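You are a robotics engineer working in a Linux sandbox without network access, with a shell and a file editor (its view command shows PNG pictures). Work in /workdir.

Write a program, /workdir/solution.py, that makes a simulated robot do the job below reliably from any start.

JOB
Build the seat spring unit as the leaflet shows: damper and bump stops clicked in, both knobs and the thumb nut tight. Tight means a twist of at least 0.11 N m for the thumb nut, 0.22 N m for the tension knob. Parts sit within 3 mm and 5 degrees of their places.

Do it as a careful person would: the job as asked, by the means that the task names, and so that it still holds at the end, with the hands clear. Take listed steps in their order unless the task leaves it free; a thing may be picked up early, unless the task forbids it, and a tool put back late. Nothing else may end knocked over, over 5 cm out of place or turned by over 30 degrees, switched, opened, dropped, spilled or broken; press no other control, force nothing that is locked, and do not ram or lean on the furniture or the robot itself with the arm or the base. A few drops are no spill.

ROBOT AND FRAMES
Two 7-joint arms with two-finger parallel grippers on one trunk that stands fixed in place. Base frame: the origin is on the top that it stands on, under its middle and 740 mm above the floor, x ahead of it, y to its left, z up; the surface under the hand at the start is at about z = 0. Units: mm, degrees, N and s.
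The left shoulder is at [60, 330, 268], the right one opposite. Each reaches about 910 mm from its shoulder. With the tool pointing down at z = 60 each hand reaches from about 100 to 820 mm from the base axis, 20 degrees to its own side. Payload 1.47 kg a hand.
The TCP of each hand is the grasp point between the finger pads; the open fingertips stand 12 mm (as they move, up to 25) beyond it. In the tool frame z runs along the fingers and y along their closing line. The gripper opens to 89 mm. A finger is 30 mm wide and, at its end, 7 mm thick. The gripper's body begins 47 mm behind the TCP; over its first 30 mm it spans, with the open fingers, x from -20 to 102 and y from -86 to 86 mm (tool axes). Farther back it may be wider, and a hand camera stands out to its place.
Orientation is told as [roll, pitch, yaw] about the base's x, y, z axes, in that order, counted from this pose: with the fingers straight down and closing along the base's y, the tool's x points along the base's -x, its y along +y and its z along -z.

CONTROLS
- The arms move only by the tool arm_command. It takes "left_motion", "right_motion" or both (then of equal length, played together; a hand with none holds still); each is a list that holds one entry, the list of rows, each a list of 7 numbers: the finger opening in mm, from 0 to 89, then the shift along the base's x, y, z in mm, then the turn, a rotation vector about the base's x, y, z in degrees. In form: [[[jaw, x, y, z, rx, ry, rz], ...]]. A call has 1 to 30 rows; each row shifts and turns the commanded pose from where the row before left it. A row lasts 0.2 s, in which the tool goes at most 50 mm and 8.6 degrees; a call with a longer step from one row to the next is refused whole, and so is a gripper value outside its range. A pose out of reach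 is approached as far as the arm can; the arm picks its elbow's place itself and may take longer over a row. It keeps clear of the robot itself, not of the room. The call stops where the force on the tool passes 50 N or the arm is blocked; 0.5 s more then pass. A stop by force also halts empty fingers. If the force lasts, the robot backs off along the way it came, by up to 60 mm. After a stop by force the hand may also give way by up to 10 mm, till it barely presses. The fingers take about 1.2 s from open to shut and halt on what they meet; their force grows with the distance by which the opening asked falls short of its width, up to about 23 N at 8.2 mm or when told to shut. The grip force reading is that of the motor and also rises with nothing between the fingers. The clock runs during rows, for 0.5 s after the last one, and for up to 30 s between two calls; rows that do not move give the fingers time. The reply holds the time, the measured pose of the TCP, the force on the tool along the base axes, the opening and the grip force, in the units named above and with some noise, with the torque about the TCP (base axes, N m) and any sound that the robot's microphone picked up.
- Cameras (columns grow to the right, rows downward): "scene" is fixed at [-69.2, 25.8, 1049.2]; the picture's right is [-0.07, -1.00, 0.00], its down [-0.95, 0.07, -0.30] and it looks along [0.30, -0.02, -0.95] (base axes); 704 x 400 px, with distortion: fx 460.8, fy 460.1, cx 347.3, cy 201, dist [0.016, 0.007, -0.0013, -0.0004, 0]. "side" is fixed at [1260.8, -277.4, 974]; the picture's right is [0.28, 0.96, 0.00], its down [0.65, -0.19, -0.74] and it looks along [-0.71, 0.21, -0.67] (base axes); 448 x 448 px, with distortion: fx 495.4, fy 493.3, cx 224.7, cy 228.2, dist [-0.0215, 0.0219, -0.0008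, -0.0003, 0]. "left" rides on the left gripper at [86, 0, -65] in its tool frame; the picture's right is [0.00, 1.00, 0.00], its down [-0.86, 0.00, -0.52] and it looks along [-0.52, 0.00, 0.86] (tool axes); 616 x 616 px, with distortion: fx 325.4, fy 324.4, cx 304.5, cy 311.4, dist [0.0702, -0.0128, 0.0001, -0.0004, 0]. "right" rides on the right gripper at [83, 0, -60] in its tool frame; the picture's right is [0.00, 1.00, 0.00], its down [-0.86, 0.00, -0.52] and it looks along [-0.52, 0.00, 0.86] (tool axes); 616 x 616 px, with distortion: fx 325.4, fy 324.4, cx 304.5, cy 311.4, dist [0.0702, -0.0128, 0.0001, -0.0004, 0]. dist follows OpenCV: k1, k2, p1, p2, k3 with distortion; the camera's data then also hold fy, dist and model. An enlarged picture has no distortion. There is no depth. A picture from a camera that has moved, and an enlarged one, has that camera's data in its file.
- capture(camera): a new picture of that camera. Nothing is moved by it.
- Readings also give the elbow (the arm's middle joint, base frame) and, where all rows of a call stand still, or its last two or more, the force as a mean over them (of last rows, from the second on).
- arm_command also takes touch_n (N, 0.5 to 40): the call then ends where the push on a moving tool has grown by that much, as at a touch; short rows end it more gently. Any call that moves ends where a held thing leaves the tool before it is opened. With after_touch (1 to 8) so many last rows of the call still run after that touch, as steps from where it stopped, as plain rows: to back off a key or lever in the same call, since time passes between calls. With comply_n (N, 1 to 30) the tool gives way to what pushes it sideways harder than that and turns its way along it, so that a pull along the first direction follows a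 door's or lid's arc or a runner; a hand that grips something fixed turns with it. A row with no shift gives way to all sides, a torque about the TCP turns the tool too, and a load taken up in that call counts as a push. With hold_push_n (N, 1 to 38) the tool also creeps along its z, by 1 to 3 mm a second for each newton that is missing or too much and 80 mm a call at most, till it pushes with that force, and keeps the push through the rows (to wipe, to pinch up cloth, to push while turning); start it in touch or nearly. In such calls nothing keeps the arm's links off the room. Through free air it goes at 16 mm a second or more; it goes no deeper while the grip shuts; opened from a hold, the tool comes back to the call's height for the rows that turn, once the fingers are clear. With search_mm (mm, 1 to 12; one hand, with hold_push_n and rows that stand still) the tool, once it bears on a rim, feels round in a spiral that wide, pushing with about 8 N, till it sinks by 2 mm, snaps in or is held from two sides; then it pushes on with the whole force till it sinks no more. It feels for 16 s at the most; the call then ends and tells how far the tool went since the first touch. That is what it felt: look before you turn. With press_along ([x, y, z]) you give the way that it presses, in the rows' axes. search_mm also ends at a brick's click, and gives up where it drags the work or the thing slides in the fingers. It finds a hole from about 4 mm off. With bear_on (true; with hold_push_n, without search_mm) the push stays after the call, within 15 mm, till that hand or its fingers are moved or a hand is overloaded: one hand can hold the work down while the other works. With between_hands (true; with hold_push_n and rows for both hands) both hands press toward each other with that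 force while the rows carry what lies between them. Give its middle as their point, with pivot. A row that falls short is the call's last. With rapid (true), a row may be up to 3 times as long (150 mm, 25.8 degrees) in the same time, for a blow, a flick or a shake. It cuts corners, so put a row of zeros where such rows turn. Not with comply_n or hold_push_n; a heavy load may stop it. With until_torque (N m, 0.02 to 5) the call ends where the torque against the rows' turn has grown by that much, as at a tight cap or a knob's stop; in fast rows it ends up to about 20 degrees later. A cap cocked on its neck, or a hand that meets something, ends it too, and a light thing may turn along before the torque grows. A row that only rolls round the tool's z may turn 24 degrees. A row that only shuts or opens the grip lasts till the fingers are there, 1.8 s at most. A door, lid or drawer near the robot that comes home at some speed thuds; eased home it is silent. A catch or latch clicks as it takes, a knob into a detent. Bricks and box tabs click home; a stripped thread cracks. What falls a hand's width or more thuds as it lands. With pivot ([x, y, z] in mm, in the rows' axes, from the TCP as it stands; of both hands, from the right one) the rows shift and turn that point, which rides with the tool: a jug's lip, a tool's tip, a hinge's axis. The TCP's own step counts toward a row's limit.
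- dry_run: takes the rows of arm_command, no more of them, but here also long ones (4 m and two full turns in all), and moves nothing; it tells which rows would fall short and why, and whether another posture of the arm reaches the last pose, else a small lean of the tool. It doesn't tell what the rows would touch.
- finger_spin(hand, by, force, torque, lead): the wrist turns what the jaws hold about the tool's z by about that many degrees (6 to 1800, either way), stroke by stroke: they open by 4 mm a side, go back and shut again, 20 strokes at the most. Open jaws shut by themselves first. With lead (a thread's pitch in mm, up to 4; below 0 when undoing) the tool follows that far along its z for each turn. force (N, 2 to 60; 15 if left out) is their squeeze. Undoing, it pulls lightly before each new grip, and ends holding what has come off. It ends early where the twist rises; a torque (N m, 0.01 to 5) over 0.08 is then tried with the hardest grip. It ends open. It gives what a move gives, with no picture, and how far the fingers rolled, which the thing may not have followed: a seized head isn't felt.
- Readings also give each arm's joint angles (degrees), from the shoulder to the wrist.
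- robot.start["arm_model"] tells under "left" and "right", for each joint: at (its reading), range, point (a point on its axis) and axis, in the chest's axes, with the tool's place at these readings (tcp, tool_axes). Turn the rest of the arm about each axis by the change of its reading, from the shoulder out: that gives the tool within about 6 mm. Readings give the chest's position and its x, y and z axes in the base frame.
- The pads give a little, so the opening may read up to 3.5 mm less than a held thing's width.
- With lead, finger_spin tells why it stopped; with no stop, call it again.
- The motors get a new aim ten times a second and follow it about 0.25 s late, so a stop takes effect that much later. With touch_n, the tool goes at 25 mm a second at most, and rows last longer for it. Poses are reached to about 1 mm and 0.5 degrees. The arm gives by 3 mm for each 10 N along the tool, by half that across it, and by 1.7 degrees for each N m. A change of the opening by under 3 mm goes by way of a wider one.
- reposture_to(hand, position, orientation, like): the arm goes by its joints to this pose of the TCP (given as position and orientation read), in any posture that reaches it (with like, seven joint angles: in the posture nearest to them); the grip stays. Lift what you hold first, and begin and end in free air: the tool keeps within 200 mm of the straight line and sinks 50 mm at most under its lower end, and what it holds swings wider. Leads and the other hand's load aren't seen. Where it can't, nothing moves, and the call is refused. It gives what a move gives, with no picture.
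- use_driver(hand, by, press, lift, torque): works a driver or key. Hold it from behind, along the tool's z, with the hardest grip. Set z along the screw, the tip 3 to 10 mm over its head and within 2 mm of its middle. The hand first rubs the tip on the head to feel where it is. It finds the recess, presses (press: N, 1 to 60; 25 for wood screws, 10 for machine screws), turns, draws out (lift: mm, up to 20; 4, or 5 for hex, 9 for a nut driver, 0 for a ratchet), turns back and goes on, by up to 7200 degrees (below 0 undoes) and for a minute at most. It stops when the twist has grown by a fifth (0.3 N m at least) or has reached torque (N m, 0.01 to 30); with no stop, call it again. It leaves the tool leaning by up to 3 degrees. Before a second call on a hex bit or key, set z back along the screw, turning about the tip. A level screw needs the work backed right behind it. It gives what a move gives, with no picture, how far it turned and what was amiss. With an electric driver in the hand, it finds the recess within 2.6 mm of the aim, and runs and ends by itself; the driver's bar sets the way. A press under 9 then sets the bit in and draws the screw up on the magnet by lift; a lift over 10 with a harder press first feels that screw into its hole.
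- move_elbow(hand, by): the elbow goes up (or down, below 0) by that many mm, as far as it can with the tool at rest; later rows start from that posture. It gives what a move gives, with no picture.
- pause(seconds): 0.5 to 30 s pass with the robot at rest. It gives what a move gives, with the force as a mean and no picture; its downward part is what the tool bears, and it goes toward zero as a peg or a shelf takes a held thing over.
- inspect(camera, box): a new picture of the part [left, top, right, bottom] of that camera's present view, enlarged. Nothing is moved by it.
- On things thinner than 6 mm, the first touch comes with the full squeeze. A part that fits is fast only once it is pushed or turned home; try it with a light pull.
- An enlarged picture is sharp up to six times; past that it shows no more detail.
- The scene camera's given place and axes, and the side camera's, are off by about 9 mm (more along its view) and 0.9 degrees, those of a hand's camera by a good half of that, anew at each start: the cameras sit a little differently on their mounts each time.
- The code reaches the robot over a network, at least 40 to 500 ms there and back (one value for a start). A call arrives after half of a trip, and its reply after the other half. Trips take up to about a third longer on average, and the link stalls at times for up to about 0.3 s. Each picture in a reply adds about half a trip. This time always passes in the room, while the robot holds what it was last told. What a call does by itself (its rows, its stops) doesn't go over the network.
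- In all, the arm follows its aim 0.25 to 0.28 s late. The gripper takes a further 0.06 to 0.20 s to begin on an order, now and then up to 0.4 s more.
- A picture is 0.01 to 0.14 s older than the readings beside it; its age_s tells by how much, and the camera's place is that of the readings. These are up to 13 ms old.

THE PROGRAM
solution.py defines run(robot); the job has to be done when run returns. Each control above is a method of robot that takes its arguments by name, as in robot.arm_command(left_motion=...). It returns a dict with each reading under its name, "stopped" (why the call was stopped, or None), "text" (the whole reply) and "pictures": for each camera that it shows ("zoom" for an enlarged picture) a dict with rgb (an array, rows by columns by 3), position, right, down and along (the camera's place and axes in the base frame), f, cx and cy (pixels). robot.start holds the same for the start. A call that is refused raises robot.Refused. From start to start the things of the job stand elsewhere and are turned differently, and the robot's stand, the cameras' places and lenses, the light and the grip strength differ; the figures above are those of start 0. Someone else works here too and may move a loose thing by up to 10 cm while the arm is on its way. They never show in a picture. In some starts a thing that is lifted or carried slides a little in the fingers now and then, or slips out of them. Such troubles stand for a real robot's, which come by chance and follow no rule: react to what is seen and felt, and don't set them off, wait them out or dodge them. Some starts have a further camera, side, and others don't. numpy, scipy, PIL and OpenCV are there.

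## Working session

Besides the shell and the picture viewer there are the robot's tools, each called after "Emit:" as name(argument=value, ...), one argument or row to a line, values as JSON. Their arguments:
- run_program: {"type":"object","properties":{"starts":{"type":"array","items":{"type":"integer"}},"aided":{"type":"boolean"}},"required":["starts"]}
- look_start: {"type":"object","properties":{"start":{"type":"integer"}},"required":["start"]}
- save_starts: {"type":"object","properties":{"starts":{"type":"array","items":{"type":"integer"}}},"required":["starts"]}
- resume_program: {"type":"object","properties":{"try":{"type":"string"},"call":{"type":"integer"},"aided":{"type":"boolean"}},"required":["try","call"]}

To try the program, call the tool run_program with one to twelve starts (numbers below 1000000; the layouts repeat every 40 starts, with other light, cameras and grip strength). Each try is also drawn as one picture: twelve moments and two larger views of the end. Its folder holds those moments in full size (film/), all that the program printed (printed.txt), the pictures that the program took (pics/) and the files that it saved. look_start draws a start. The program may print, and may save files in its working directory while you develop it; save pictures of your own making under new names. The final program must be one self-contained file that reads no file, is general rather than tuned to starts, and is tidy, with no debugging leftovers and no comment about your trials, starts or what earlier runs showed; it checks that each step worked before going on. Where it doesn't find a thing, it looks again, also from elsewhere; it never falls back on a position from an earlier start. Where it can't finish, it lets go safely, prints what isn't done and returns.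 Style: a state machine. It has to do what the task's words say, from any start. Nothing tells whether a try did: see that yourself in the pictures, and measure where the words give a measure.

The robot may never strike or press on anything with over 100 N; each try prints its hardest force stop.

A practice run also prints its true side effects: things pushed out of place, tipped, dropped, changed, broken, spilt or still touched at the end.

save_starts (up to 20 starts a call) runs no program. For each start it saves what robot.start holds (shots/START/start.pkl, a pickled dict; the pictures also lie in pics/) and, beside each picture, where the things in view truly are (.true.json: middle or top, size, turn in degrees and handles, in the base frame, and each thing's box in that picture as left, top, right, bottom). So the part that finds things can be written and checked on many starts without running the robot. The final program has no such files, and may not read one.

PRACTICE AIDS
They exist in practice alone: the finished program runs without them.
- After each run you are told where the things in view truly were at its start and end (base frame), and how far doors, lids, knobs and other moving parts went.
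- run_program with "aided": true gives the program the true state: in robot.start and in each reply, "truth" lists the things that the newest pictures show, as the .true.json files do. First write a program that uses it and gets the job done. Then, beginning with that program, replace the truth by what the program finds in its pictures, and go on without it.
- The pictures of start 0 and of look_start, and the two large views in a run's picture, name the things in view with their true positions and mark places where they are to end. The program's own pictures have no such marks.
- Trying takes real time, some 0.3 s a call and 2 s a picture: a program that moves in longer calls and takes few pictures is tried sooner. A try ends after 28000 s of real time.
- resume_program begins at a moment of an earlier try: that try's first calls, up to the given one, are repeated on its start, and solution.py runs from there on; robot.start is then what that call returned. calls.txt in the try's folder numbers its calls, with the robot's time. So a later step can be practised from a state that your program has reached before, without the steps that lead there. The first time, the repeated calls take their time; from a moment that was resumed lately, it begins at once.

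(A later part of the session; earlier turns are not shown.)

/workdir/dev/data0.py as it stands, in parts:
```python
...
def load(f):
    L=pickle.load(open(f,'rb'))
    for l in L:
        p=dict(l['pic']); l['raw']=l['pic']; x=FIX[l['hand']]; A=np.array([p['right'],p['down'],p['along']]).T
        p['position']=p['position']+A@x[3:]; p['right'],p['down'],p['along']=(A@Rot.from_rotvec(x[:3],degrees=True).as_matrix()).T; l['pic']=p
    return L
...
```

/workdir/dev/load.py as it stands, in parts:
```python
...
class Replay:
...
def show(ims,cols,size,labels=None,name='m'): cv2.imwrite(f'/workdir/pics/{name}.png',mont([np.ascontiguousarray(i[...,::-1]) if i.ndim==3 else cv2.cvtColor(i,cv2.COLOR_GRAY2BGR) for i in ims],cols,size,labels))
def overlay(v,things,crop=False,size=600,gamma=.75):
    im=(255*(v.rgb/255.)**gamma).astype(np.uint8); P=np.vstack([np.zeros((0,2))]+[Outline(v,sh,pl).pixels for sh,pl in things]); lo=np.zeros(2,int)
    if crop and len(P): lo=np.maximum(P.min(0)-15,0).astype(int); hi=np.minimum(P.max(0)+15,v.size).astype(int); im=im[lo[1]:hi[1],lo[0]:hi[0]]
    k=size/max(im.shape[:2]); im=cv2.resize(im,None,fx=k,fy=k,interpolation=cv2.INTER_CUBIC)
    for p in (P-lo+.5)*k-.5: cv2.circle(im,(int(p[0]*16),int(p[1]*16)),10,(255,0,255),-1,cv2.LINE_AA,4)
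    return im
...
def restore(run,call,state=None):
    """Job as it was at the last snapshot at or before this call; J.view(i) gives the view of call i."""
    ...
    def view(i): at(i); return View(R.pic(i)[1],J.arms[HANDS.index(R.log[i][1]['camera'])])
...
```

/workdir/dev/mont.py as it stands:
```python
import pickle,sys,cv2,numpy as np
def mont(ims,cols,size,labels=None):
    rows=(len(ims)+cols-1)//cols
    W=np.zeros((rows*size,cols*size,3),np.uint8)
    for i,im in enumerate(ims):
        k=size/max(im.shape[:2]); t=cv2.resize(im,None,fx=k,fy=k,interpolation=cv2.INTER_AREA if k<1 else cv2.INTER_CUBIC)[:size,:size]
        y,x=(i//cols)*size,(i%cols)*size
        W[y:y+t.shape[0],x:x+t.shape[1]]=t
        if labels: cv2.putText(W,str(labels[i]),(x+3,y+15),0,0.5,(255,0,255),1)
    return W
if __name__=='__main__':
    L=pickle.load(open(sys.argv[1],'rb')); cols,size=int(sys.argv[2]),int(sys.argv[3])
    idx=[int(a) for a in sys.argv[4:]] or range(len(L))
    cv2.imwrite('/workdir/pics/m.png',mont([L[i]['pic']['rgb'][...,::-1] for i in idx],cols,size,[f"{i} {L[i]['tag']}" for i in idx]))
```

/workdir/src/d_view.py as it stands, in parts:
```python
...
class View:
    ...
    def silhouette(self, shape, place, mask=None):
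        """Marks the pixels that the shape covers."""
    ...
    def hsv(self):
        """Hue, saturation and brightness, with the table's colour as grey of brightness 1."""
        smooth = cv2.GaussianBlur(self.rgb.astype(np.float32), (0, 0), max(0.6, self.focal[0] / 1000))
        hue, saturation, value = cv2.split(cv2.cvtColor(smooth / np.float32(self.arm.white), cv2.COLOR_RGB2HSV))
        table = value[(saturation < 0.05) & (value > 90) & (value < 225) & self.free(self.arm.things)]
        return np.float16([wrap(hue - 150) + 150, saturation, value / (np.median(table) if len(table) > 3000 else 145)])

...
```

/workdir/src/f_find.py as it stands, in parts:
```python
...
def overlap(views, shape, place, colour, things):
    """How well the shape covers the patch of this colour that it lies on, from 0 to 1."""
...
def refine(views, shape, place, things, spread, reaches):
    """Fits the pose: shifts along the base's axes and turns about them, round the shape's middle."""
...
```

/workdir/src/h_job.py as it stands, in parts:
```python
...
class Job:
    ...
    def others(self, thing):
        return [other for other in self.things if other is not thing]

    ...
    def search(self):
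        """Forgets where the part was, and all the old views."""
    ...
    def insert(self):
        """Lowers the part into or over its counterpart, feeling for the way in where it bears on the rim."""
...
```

```bash
cd /workdir; cat src/b_shapes.py; cat dev/load.py; cat /tmp/t4.py
```

```text
# ---------------------------------------------------------------- solids

def polygon_distance(corners, points):
    """Signed distance of 2-D points from a polygon, below 0 inside."""
    side = np.roll(corners, -1, 0) - corners
    dx, dy = points[:, :1] - corners[:, 0], points[:, 1:] - corners[:, 1]
    share = np.clip((dx * side[:, 0] + dy * side[:, 1]) / (side ** 2).sum(1), 0, 1)
    gap = np.sqrt(((dx - share * side[:, 0]) ** 2 + (dy - share * side[:, 1]) ** 2).min(1))
    straddles = (dy >= 0) != (dy >= side[:, 1])
    crosses = straddles & ((dx * side[:, 1] - dy * side[:, 0] < 0) == (side[:, 1] > 0))
    return np.where(crosses.sum(1) % 2, -gap, gap)


def circle(radius, x=0.0, count=32):
    a = np.arange(count) * 2 * np.pi / count
    return np.c_[x + radius * np.cos(a), radius * np.sin(a)]


def plate(length, width, corner=0.0):
    """The anticlockwise outline of a rectangle, with its corners cut off."""
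    x, y = length / 2, width / 2
    half = [(x, -y + corner), (x, y - corner), (x - corner, y), (-x + corner, y)] if corner else [(x, -y), (x, y)]
    return np.r_[half, -np.array(half)]


def line_points(a, b, step):
    count = int(np.ceil(np.linalg.norm(b - a) / step))
    share = (np.arange(count)[:, None] + 0.5) / count
    return np.c_[a + share * (b - a), np.tile(unit(b - a), (count, 1))]


class Turned:
    """A solid of revolution, from its anticlockwise (radius, height) profile, with its axis at x."""

    def __init__(self, profile, x=0.0, sides=True):
        self.profile, self.origin, self.sides = np.array(profile, float), x * X, sides
        self.run = np.roll(self.profile, -1, 0) - self.profile
        self.normals = unit(self.run[:, ::-1] * [1, -1])
        (_, bottom), (radius, top) = self.profile.min(0), self.profile.max(0)
        self.low, self.high = np.array([x - radius, -radius, bottom]), np.array([x + radius, radius, top])
        self.section = self.profile.copy()
        self.section[self.profile[:, 0] == 0, 0] = -radius
        rings = [np.c_[circle(r, x, 24), np.full(24, h)] for r, h in self.profile]
        self.hulls = [np.r_[a, b] for a, b, (out, _) in zip(rings, rings[1:], self.normals) if out > 0.05]

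    def distance(self, points):
        p = points - self.origin
        return polygon_distance(self.section, np.c_[np.hypot(p[:, 0], p[:, 1]), p[:, 2]])

    def edges(self, eye, step):
        """Points with their tangents on the rims and flanks that an eye at this place may see."""
        eye = eye - self.origin
        far, toward = np.hypot(*eye[:2]) + 1e-6, np.arctan2(eye[1], eye[0])
        found = []
        for k, (r, h) in enumerate(self.profile):
            if r == 0:
                continue
            count = max(12, int(2 * np.pi * r / step))
            a = (np.arange(count) + 0.5) * 2 * np.pi / count
            facing = self.normals[[k - 1, k]] @ np.array([far * np.cos(a) - r, np.full(count, eye[2] - h)])
            smooth = self.normals[k - 1] @ self.normals[k] > 0.81
            a = a[(facing > 0).any(0) & ~(smooth & (facing > 0).all(0))] + toward
            found.append(np.c_[r * np.cos(a), r * np.sin(a), h + 0 * a, -np.sin(a), np.cos(a), 0 * a])
            out, up = self.normals[k]
            grazing = (out * r - up * (eye[2] - h)) / (out * far) if out > 0.05 else 2
            if abs(grazing) < 1 and self.sides:
                for a in toward + np.array([-1, 1]) * np.arccos(grazing):
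                    lift = np.array([[np.cos(a), np.sin(a), 0], Z])
                    found.append(line_points(self.profile[k] @ lift, (self.profile[k] + self.run[k]) @ lift, step))
        return np.vstack(found) + np.r_[self.origin, 0, 0, 0]


class Slab:
    """A flat solid between two heights: an anticlockwise outline, less the holes in it."""

    def __init__(self, outline, bottom, top, holes=()):
        self.outline, self.holes = np.array(outline, float), holes
        self.low, self.high = np.r_[self.outline.min(0), bottom], np.r_[self.outline.max(0), top]
        ring = np.vstack([np.linspace(a, b, int(np.linalg.norm(b - a) / 25) + 1, endpoint=False)
                          for a, b in zip(self.outline, np.roll(self.outline, -1, 0))])
        levels = np.linspace(bottom, top, int((top - bottom) / 25) + 2)
        self.hulls = [np.vstack([np.c_[ring, np.full(len(ring), level)] for level in levels])]

    def distance(self, points):
        flat = polygon_distance(self.outline, points[:, :2])
        for hole in self.holes:
            flat = np.maximum(flat, -polygon_distance(hole, points[:, :2]))
        both = np.c_[flat, np.maximum(self.low[2] - points[:, 2], points[:, 2] - self.high[2])]
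        return np.linalg.norm(np.maximum(both, 0), axis=1) + np.minimum(both.max(1), 0)

    def edges(self, eye, step):
        found = []
        for ring in (self.outline, *(hole[::-1] for hole in self.holes)):
            closed = np.r_[ring, ring[:1]]
            run = np.diff(closed, axis=0)
            length = np.r_[0, np.cumsum(np.linalg.norm(run, axis=1))]
            count = max(12, int(length[-1] / step))
            at = (np.arange(count) + 0.5) * length[-1] / count
            flat = np.c_[np.interp(at, length, closed[:, 0]), np.interp(at, length, closed[:, 1])]
            way = unit(run)[np.searchsorted(length, at) - 1]
            wall_seen = ((eye[:2] - flat) * way[:, ::-1]) @ [1, -1] > 0
            for height, face_seen in ((self.low[2], eye[2] < self.low[2]), (self.high[2], eye[2] > self.high[2])):
                found.append(np.c_[flat, height + 0 * at, way, 0 * at][wall_seen | face_seen])
        return np.vstack(found)


class Shape:
    """Solids that form one rigid thing."""

    def __init__(self, *solids):
        self.solids = solids
        self.low, self.high = np.min([s.low for s in solids], 0), np.max([s.high for s in solids], 0)
        self.middle, self.radius = (self.low + self.high) / 2, np.linalg.norm(self.high - self.low) / 2
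        self.hulls = [hull for solid in solids for hull in solid.hulls]
        self.corners = np.array(list(itertools.product(*zip(self.low, self.high))))

    def distance(self, points, limit):
        """Signed distance of the points from the shape; it is not worked out beyond the limit."""
        gap = np.full(len(points), float(limit))
        for solid in self.solids:
            near = np.flatnonzero(((points > solid.low - limit) & (points < solid.high + limit)).all(1))
            if len(near):
                gap[near] = np.minimum(gap[near], solid.distance(points[near]))
        return gap

    def hides(self, points, eye):
        """Which of the points this shape hides from the eye."""
        way, far = unit(eye - points) + 1e-9, np.linalg.norm(eye - points, axis=1)
        hidden = np.zeros(len(points), bool)
        for solid in self.solids:
            bounds = (np.array([solid.low, solid.high])[:, None] - points) / way
            enter, leave = np.maximum(bounds.min(0).max(1), 0), np.minimum(bounds.max(0).min(1), far)
            near = np.flatnonzero((leave > enter) & ~hidden)
            if len(near):
                steps = enter[near, None] + (leave - enter)[near, None] * np.linspace(0.12, 0.98, 16) ** 2
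                samples = points[near, None] + steps[..., None] * way[near, None]
                hidden[near] = (solid.distance(samples.reshape(-1, 3)).reshape(len(near), -1) < -0.12).any(1)
        return hidden

    def edges(self, eye, step):
        found = np.vstack([solid.edges(eye, step) for solid in self.solids])
        return found[~self.hides(found[:, :3], eye)]

    def pieces(self):
        return [Shape(solid) for solid in self.solids]

    def spheres(self):
        """Small spheres (x, y, z, radius) along the shape's rims and flanks."""
        eyes = 1000 * np.array([(1, 0, 1), (-1, 0, -1), (0, 1, 1), (0, -1, -1)])
        points = np.vstack([solid.edges(eye, 4)[:, :3] for solid in self.solids for eye in eyes])
        points = points[np.unique(np.round(points / (self.radius / 12 + 5)), axis=0, return_index=True)[1]]
        return np.c_[points, np.full(len(points), 0.5)]

import pickle,sys,time,glob,os
for f in sorted(glob.glob('/workdir/src/*.py')): exec(compile(open(f).read(),f,'exec'))
np.set_printoptions(precision=1,suppress=True,linewidth=200)
sys.path.insert(0,'/workdir/dev')
from mont import mont
TRUTH=pickle.load(open('/workdir/truth_all.pkl','rb'))
class Replay:
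    class Refused(Exception): pass
    def __init__(s,d):
        if not os.path.isdir(d): d=sorted(glob.glob(f'/workdir/runs/{d}'))[-1]
        s.d=d; s.log=pickle.load(open(d+'/log.pkl','rb')); s.i=0; s.layout=int(d.split('start')[-1].split('_')[0])%40
        files=sorted(glob.glob(d+'/pics/*.png'),key=lambda f:int(os.path.basename(f).split('_')[0])); s.files={}
        later=[f for f in files if not os.path.basename(f).startswith('000')]
        for i,(n,k,r) in enumerate(s.log):
            if i and 'pictures' in r and r['pictures']: s.files[i]=later.pop(0) if later else None
        s.start=s.log[0][2]
        for c,p in s.start['pictures'].items(): p['rgb']=np.zeros((616,616,3),np.uint8)
    def pic(s,i):
        (c,p),=s.log[i][2]['pictures'].items(); p=dict(p); p['rgb']=cv2.imread(s.files[i])[...,::-1]; return c,p
    def __getattr__(s,name):
        def f(**k):
            s.i+=1; n,kk,r=s.log[s.i]
            assert n==name,(s.i,n,name)
            if 'refused' in r: raise s.Refused(r['refused'])
            if s.i in s.files: c,p=s.pic(s.i); r=dict(r,pictures={c:p})
            return r
        return f
    def views(s,only=None):
        s.arms={h:Arm(s,h,[]) for h in HANDS}; V=[]
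        for i,(n,k,r) in enumerate(s.log):
            if 'left_position' in r:
                for a in s.arms.values(): a.read(r)
            if i in s.files and (only is None or i in only): v=View(s.pic(i)[1],s.arms[k['camera']]); v.i=i; V.append(v)
        return V
    def truth(s):
        T={}
        for n,k,r in s.log:
            for t in r.get('truth',[]): T[(t['name'],tuple(t['centre']))]=t
        return list(T.values())
def show(ims,cols,size,labels=None,name='m'): cv2.imwrite(f'/workdir/pics/{name}.png',mont([np.ascontiguousarray(i[...,::-1]) if i.ndim==3 else cv2.cvtColor(i,cv2.COLOR_GRAY2BGR) for i in ims],cols,size,labels))
def overlay(v,things,crop=False,size=600,gamma=.75):
    im=(255*(v.rgb/255.)**gamma).astype(np.uint8); P=np.vstack([np.zeros((0,2))]+[Outline(v,sh,pl).pixels for sh,pl in things]); lo=np.zeros(2,int)
    if crop and len(P): lo=np.maximum(P.min(0)-15,0).astype(int); hi=np.minimum(P.max(0)+15,v.size).astype(int); im=im[lo[1]:hi[1],lo[0]:hi[0]]
    k=size/max(im.shape[:2]); im=cv2.resize(im,None,fx=k,fy=k,interpolation=cv2.INTER_CUBIC)
    for p in (P-lo+.5)*k-.5: cv2.circle(im,(int(p[0]*16),int(p[1]*16)),10,(255,0,255),-1,cv2.LINE_AA,4)
    return im
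def note(*a): pass
def restore(run,call,state=None):
    """Job as it was at the last snapshot at or before this call; J.view(i) gives the view of call i."""
    R=Replay(run); S=[s for s in pickle.load(open(R.d+'/snap.pkl','rb')) if s['call']<=call and state in(None,s['state'])][-1]; J=Job(R)
    K={k.name:k for k in LEAFLET_ORDER}; SH=dict(base=BASE,leaflet=LEAFLET,rack=RACK,rest=REST); del J.things[4:]
    for n,p,seat,home,sure,fast in S['things'][4:]: J.things.append(Thing(n,K[n].shape if n in K else SH[n],p,K.get(n),seat,fast,home,sure))
    J.base=[t for t in J.things if t.name=='base'][0]; J.part=None if S['part'] is None else J.things[S['part']]; J.goal=S['goal']; J.R=R; J.S=S
    def at(i):
        r=[r for _,_,r in R.log[:i+1] if 'left_position' in r][-1]
        for a in J.arms: a.read(r); a.aim=a.pose; a.keep_out=a.outline()
    def view(i): at(i); return View(R.pic(i)[1],J.arms[HANDS.index(R.log[i][1]['camera'])])
    for a,(m,w,h,j,p,l) in zip(J.arms,S['arms']): a.mount,a.white,a.hold,a.jaw,a.parked=m,w,h,j,p
    S0=[s for s in pickle.load(open(R.d+'/snap.pkl','rb')) if s['state']=='choose'][:1]
    for a in J.arms*len(S0): a.ground=cv2.convexHull(np.float32([t[1][:2,3] for t in S0[0]['things'][4:] if t[0]!='leaflet']))[:,0].astype(float)
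    J.view=view; J.views=[view(i) for i in S['views'] if R.files.get(i)]; at(S['call']); return J
import sys; sys.path.insert(0,'/workdir/dev')
from load import *
J=restore('020_start39',309,'check'); print(J.S['call'],J.part.pose[:3,3],J.base.pose[:3,:])
v=J.view(310); part=J.part
m=v.coloured('white'); print(np.median(v.hsv[2][v.silhouette(part.shape,part.pose)>0]),np.median(v.hsv[1][v.silhouette(part.shape,part.pose)>0]))
print(refine([v],part.shape,part.pose,J.others(part),[.5,.5,4,0,0,0],(5,3,2,1.2,.8))[1],overlap([v],part.shape,part.pose,'white',J.others(part)))
ims=[overlay(v,[(part.shape,part.pose)]),m.astype(np.uint8)*255,v.free(J.things).astype(np.uint8)*255]
for i in sorted(J.R.files):
    if 310<i<=323: ims.append(J.view(i).rgb)
show(ims,4,400)
```

```bash
cd /workdir; python - <<'E'
import glob,re,collections
S=collections.defaultdict(list)
for f in sorted(glob.glob('runs/01[5-9]*/dbg.txt')+glob.glob('runs/020*/dbg.txt')):
    kind=None
    for l in open(f):
        m=re.search(r'plan (.*?) (left|right) ',l)
        if m: kind=m.group(1)
        m=re.search(r'check (again )?\[.*\] ([\d.]+)',l)
        if m: S[kind].append((float(m.group(2)),f.split('/')[1],m.group(1)))
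for k,v in S.items():
    v.sort(key=lambda x:x[0])
    print(k,len(v),'median',v[len(v)//2][0],[(a,b,c) for a,b,c in v if a<0.62])
E
head -30 runs/020_start39/dbg.txt | cut -c1-200
```

```text
damper 40 median 0.95 [(0.0, '015_start12', None), (0.34, '015_start12', None), (0.41, '015_start12', 'again ')]
bump stop 85 median 0.87 [(0.12, '017_start12', None), (0.12, '017_start29', None)]
spring cup 72 median 0.98 []
spring 71 median 0.95 [(0.17, '020_start1', 'again '), (0.3, '020_start1', None)]
bracket 36 median 0.77 [(0.59, '020_start20', None), (0.61, '015_start9', None)]
guide bush 106 median 0.91 [(0.05, '020_start39', None), (0.13, '020_start20', None), (0.27, '017_start22', None), (0.31, '020_start32', None), (0.35, '017_start16', None), (0.35, '020_start20', None), (0.39, '017_start12', None), (0.43, '017_start22', None), (0.47, '020_start39', None), (0.47, '020_start39', None), (0.48, '020_start39', None), (0.51, '020_start39', None), (0.51, '020_start39', None), (0.52, '020_start39', None), (0.53, '020_start39', None), (0.56, '020_start33', None), (0.57, '017_start25', None), (0.57, '020_start39', None), (0.57, '020_start39', None), (0.57, '020_start39', None), (0.58, '015_start9', None), (0.58, '020_start39', None), (0.6, '020_start39', None), (0.6, '020_start39', None), (0.61, '020_start39', None)]
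tension knob 115 median 0.86 []
rubber buffer 33 median 0.94 []
thumb nut 51 median 0.94 []
[16 24s] calibrated left 1 0.9 [555.2 -79.1   0. ] -0.23
[16 24s] calibrated right 2 0.84 [548.4 -78.    0. ] 0.19
[16 24s] leaflet (array([ 545.5, -342.7,    0. ]), -89.79785397454147)
[25 43s] calibrated right 6 0.89 [549.9 -80.1   0. ] -0.03
[37 69s] calibrated left 5 0.87 [549.8 -80.1   0. ] -0.14
[37 69s] leaflet (array([ 546.9, -344.7,    0. ]), -89.76802314063612)
[68 116s] found [('rack', array([ 231.4, -173.5,    9. ]), 0)]
[68 116s] candidate bracket [553.9  36.4  24.3] 0.87
[68 116s] candidate bracket [571.5  34.7  23.9] 0.65
[68 116s] found [('bracket', array([553.9,  36.4,  24.3]), 0)]
[68 116s] candidate spring [769.5 -91.   36. ] 0.92
[68 116s] candidate spring [ 715.9 -179.2   36. ] 0.9
[68 116s] candidate spring [ 784.9 -101.2   36. ] 0.47
[68 116s] candidate spring [753.2 -84.   36. ] 0.54
[68 116s] candidate spring [ 698.9 -165.7   36. ] 0.5
[68 116s] candidate spring [ 705.1 -154.8   36. ] 0.42
[68 116s] found [('spring', array([769.5, -91. ,  36. ]), 0), ('spring', array([ 715.9, -179.2,   36. ]), 0)]
[68 116s] candidate spring cup [720.8 145.7   9.5] 0.93
[68 116s] candidate spring cup [ 861.5 -184.2    9.5] 0.91
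[68 116s] found [('spring cup', array([720.8, 145.7,   9.5]), 0), ('spring cup', array([ 861.5, -184.2,    9.5]), 0)]
[68 116s] candidate damper [ 173.6 -192.9   55. ] 0.76
[68 116s] found [('damper', array([ 173.6, -192.9,   55. ]), 0)]
[68 116s] candidate rubber buffer [359.5 114.9   6. ] 0.8
[68 116s] found [('rubber buffer', array([359.5, 114.9,   6. ]), 0)]
[68 116s] candidate tension knob [615.  136.5  11.6] 0.88
[68 116s] candidate tension knob [211.  159.4  11.6] 0.85
[68 116s] candidate tension knob [270.3 132.2  11.6] 0.4
[68 116s] found [('tension knob', array([615. , 136.5,  11.6]), 0), ('tension knob', array([211. , 159.4,  11.6]), 0)]
[68 116s] candidate bump stop [273.5 124.8  23.5] 0.9
[68 116s] candidate bump stop [ 535.6 -187.5   23.5] 0.88
```

```bash
cd /workdir; export OMP_NUM_THREADS=1; cat > /tmp/t5.py <<'E'
import sys; sys.path.insert(0,'/workdir/dev')
from load import *
ims=[];lab=[]
for d in sorted(glob.glob('runs/017_*')+glob.glob('runs/020_*')):
    run=os.path.basename(d)
    try: snaps=pickle.load(open(d+'/snap.pkl','rb'))
    except Exception as e: print(run,e); continue
    n=0
    for s in snaps:
        if s['state']!='check' or s['part'] is None or s['things'][s['part']][0]!='guide bush': continue
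        n+=1
        if n>3: break
        J=restore(run,s['call'],'check'); i=min(k for k in J.R.files if k>s['call']); v=J.view(i); part=J.part
        place,sup=refine([v],part.shape,part.pose,J.others(part),[.5,.5,4,0,0,0],(5,3,2,1.2,.8))
        ov=overlap([v],part.shape,place,'white',J.others(part))
        m=(v.silhouette(part.shape,place)>0)&v.past_hand
        print(run,i,'sup %.2f ov %.2f'%(sup,ov),'val',np.percentile(np.float32(v.hsv[2][m]),[10,50,90]).round(2).tolist(),'sat',np.percentile(np.float32(v.hsv[1][m]),[10,50,90]).round(2).tolist(),flush=True)
        if sup*ov<0.36: ims.append(overlay(v,[(part.shape,place)],size=300)); lab.append(f'{run[4:]} {i}')
show(ims,5,300,lab)
E
time python /tmp/t5.py | sed 's/\([0-9]\.[0-9][0-9]\)[0-9]*/\1/g'
```

```text
017_start10 304 sup 0.85 ov 1.00 val [0.77, 1.18, 1.48] sat [0.06, 0.08, 0.1]
017_start10 326 sup 0.83 ov 1.00 val [0.76, 1.16, 1.39] sat [0.07, 0.09, 0.12]
017_start12 294 sup 0.87 ov 0.60 val [0.62, 1.04, 1.25] sat [0.06, 0.09, 0.11]
017_start12 311 sup 0.91 ov 0.07 val [0.39, 0.86, 1.08] sat [0.06, 0.09, 0.12]
017_start16 264 sup 0.89 ov 0.14 val [0.52, 0.95, 1.16] sat [0.07, 0.1, 0.12]
017_start16 292 sup 0.84 ov 0.75 val [0.53, 1.07, 1.26] sat [0.07, 0.1, 0.13]
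017_start21 263 sup 0.87 ov 1.00 val [0.68, 1.14, 1.39] sat [0.06, 0.08, 0.11]
017_start21 283 sup 0.86 ov 1.00 val [0.61, 1.12, 1.32] sat [0.06, 0.08, 0.12]
017_start22 277 sup 0.89 ov 0.08 val [0.49, 0.94, 1.16] sat [0.07, 0.09, 0.11]
017_start22 304 sup 0.91 ov 0.20 val [0.63, 1.0, 1.17] sat [0.04, 0.09, 0.1]
017_start23 275 sup 0.86 ov 1.00 val [0.78, 1.24, 1.43] sat [0.07, 0.09, 0.13]
017_start23 347 sup 0.84 ov 1.00 val [0.6, 1.15, 1.35] sat [0.07, 0.09, 0.11]
017_start25 237 sup 0.85 ov 1.00 val [0.72, 1.22, 1.45] sat [0.06, 0.08, 0.12]
017_start25 252 sup 0.81 ov 0.41 val [0.54, 0.96, 1.2] sat [0.06, 0.08, 0.12]
017_start27 264 sup 0.85 ov 1.00 val [0.71, 1.22, 1.4] sat [0.05, 0.08, 0.11]
017_start27 285 sup 0.88 ov 0.51 val [0.54, 1.0, 1.21] sat [0.03, 0.08, 0.1]
017_start28 258 sup 0.86 ov 1.00 val [0.66, 1.09, 1.31] sat [0.06, 0.08, 0.12]
017_start28 276 sup 0.96 ov 1.00 val [0.94, 1.31, 1.51] sat [0.05, 0.07, 0.09]
017_start29 343 sup 0.82 ov 1.00 val [0.65, 1.11, 1.35] sat [0.06, 0.07, 0.11]
017_start29 416 sup 0.87 ov 0.59 val [0.52, 0.97, 1.21] sat [0.03, 0.07, 0.11]
020_start0 266 sup 0.86 ov 0.90 val [0.54, 1.07, 1.29] sat [0.06, 0.08, 0.13]
020_start0 282 sup 0.88 ov 1.00 val [0.58, 1.14, 1.41] sat [0.05, 0.08, 0.13]
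020_start1 402 sup 0.85 ov 1.00 val [0.65, 1.11, 1.47] sat [0.04, 0.07, 0.09]
020_start1 423 sup 0.83 ov 1.00 val [0.55, 0.99, 1.35] sat [0.05, 0.07, 0.1]
020_start20 258 sup 0.93 ov 0.14 val [0.51, 0.98, 1.16] sat [0.03, 0.08, 0.1]
020_start20 285 sup 0.26 ov 0.00 val [0.3, 0.64, 0.74] sat [0.05, 0.4, 0.52]
020_start20 356 sup 0.91 ov 0.93 val [0.5, 1.02, 1.29] sat [0.04, 0.07, 0.1]
020_start31 263 sup 0.78 ov 1.00 val [0.77, 1.22, 1.5] sat [0.05, 0.08, 0.08]
020_start31 284 sup 0.83 ov 1.00 val [0.65, 1.06, 1.33] sat [0.05, 0.08, 0.1]
020_start32 244 sup 0.84 ov 1.00 val [0.65, 1.04, 1.3] sat [0.07, 0.08, 0.11]
020_start32 264 sup 0.87 ov 0.11 val [0.44, 0.9, 1.15] sat [0.06, 0.09, 0.12]
020_start33 280 sup 0.88 ov 1.00 val [0.61, 1.15, 1.39] sat [0.07, 0.09, 0.12]
020_start33 303 sup 0.92 ov 0.35 val [0.67, 1.04, 1.23] sat [0.04, 0.09, 0.1]
020_start34 310 sup 0.89 ov 0.80 val [0.7, 1.06, 1.27] sat [0.04, 0.08, 0.1]
020_start34 330 sup 0.87 ov 1.00 val [0.9, 1.3, 1.55] sat [0.04, 0.08, 0.1]
020_start36 248 sup 0.87 ov 0.92 val [0.57, 0.92, 1.24] sat [0.05, 0.08, 0.11]
020_start36 267 sup 0.84 ov 1.00 val [0.79, 1.57, 1.78] sat [0.06, 0.07, 0.1]
020_start38 270 sup 0.87 ov 1.00 val [0.74, 1.13, 1.33] sat [0.07, 0.09, 0.12]
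020_start38 286 sup 0.83 ov 1.00 val [0.6, 1.13, 1.32] sat [0.07, 0.08, 0.11]
020_start39 295 sup 0.86 ov 1.00 val [0.7, 1.12, 1.33] sat [0.06, 0.08, 0.11]
020_start39 310 sup 0.89 ov 0.00 val [0.49, 0.88, 1.07] sat [0.07, 0.09, 0.13]
020_start39 562 sup 0.70 ov 0.00 val [0.39, 0.77, 0.88] sat [0.1, 0.13, 0.15]
real	0m12.930s
user	0m12.181s
sys	0m0.673s
```

View /workdir/pics/m.png

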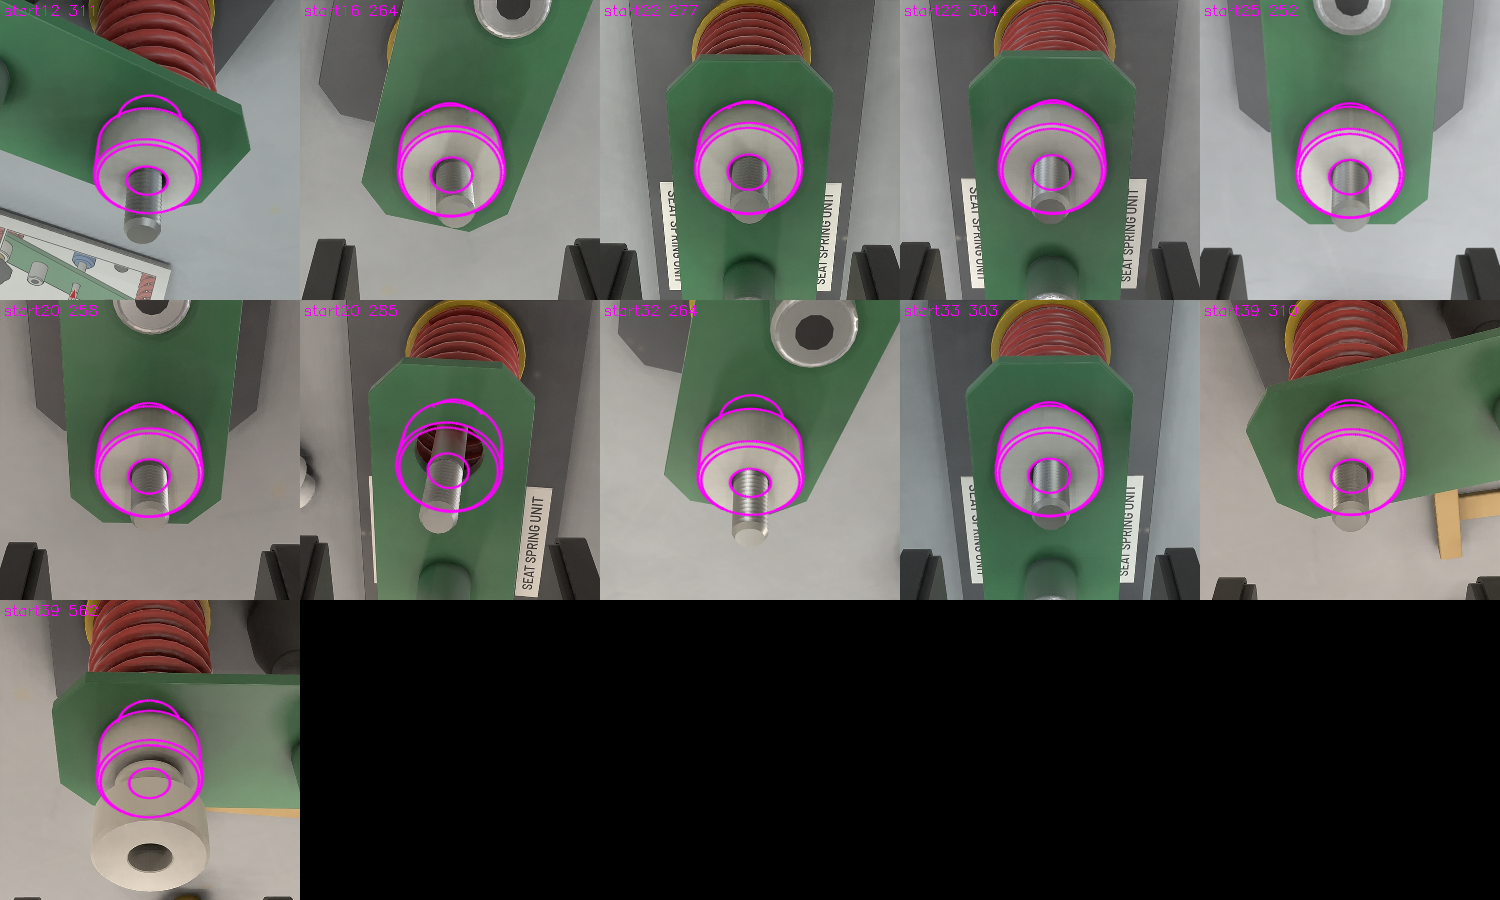

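```bash
cd /workdir; python - <<'E'
import glob,re,collections
S=collections.defaultdict(list);L=collections.defaultdict(list);H=collections.defaultdict(list);C=collections.defaultdict(list)
for f in sorted(glob.glob('runs/01[5-9]*/dbg.txt')+glob.glob('runs/020*/dbg.txt')):
    kind=None
    for l in open(f):
        m=re.search(r'plan (.*?) (left|right) ',l)
        if m: kind=m.group(1)
        m=re.search(r'\] seen .* ([\d.]+)$',l)
        if m: S[kind].append((float(m.group(1)),f.split('/')[1][1:3]+'_'+f.split('/')[1][9:]))
        m=re.search(r'\] held .*\] ([\d.]+) [\d.]+$',l)
        if m: H[kind].append((float(m.group(1)),f.split('/')[1][1:3]+'_'+f.split('/')[1][9:]))
        m=re.search(r'\] look_over ([a-z ]+) \[.* ([\d.]+)$',l)
        if m: L[m.group(1)].append((round(float(m.group(2)),2),f.split('/')[1][1:3]+'_'+f.split('/')[1][9:]))
        if 'look_over failed' in l: L['failed'].append((round(float(l.split()[-1]),2),f.split('/')[1][1:3]+'_'+f.split('/')[1][9:]))
for T,n in((S,'seen'),(L,'look'),(H,'held')):
  for k,v in T.items():
    v.sort(key=lambda x:x[0])
    print(n,k,len(v),'median',v[len(v)//2][0],' '.join(f'{a}@{b}' for a,b in v if a<(0.62 if n!='held' else .5)))
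E
```

```text
seen damper 41 median 0.83 0.52@15_12 0.58@15_12
seen bump stop 80 median 0.91 
seen spring cup 86 median 0.97 
seen spring 81 median 0.94 
seen bracket 35 median 0.84 
seen guide bush 84 median 0.92 0.49@20_39 0.5@20_39 0.6@20_20
seen tension knob 68 median 0.81 
seen rubber buffer 33 median 0.96 
seen thumb nut 48 median 0.92 0.28@16_16 0.31@16_16 0.31@16_16 0.32@16_16 0.32@16_16 0.32@16_16 0.32@16_16 0.33@16_16 0.33@16_16 0.33@16_16 0.34@16_16 0.36@16_16 0.51@16_16
look spring cup 24 median 0.95 
look damper 2 median 0.67 
look bracket 24 median 0.86 
look spring 12 median 0.89 
look thumb nut 15 median 0.78 
look bump stop 7 median 0.78 
look tension knob 3 median 0.79 
look guide bush 21 median 0.85 0.58@20_39 0.6@20_39
look rubber buffer 2 median 0.94 
look failed 2 median 0.41 0.38@20_1 0.41@20_39
held damper 40 median 0.93 0.48@15_12 0.48@15_12
held bump stop 80 median 0.95 
held spring cup 72 median 0.95 
held spring 69 median 0.89 
held bracket 39 median 0.88 0.34@20_1 0.36@20_1 0.36@20_1 0.37@20_1
held guide bush 75 median 0.92 
held tension knob 66 median 0.9 
held rubber buffer 33 median 0.95 
held thumb nut 33 median 0.95 
```

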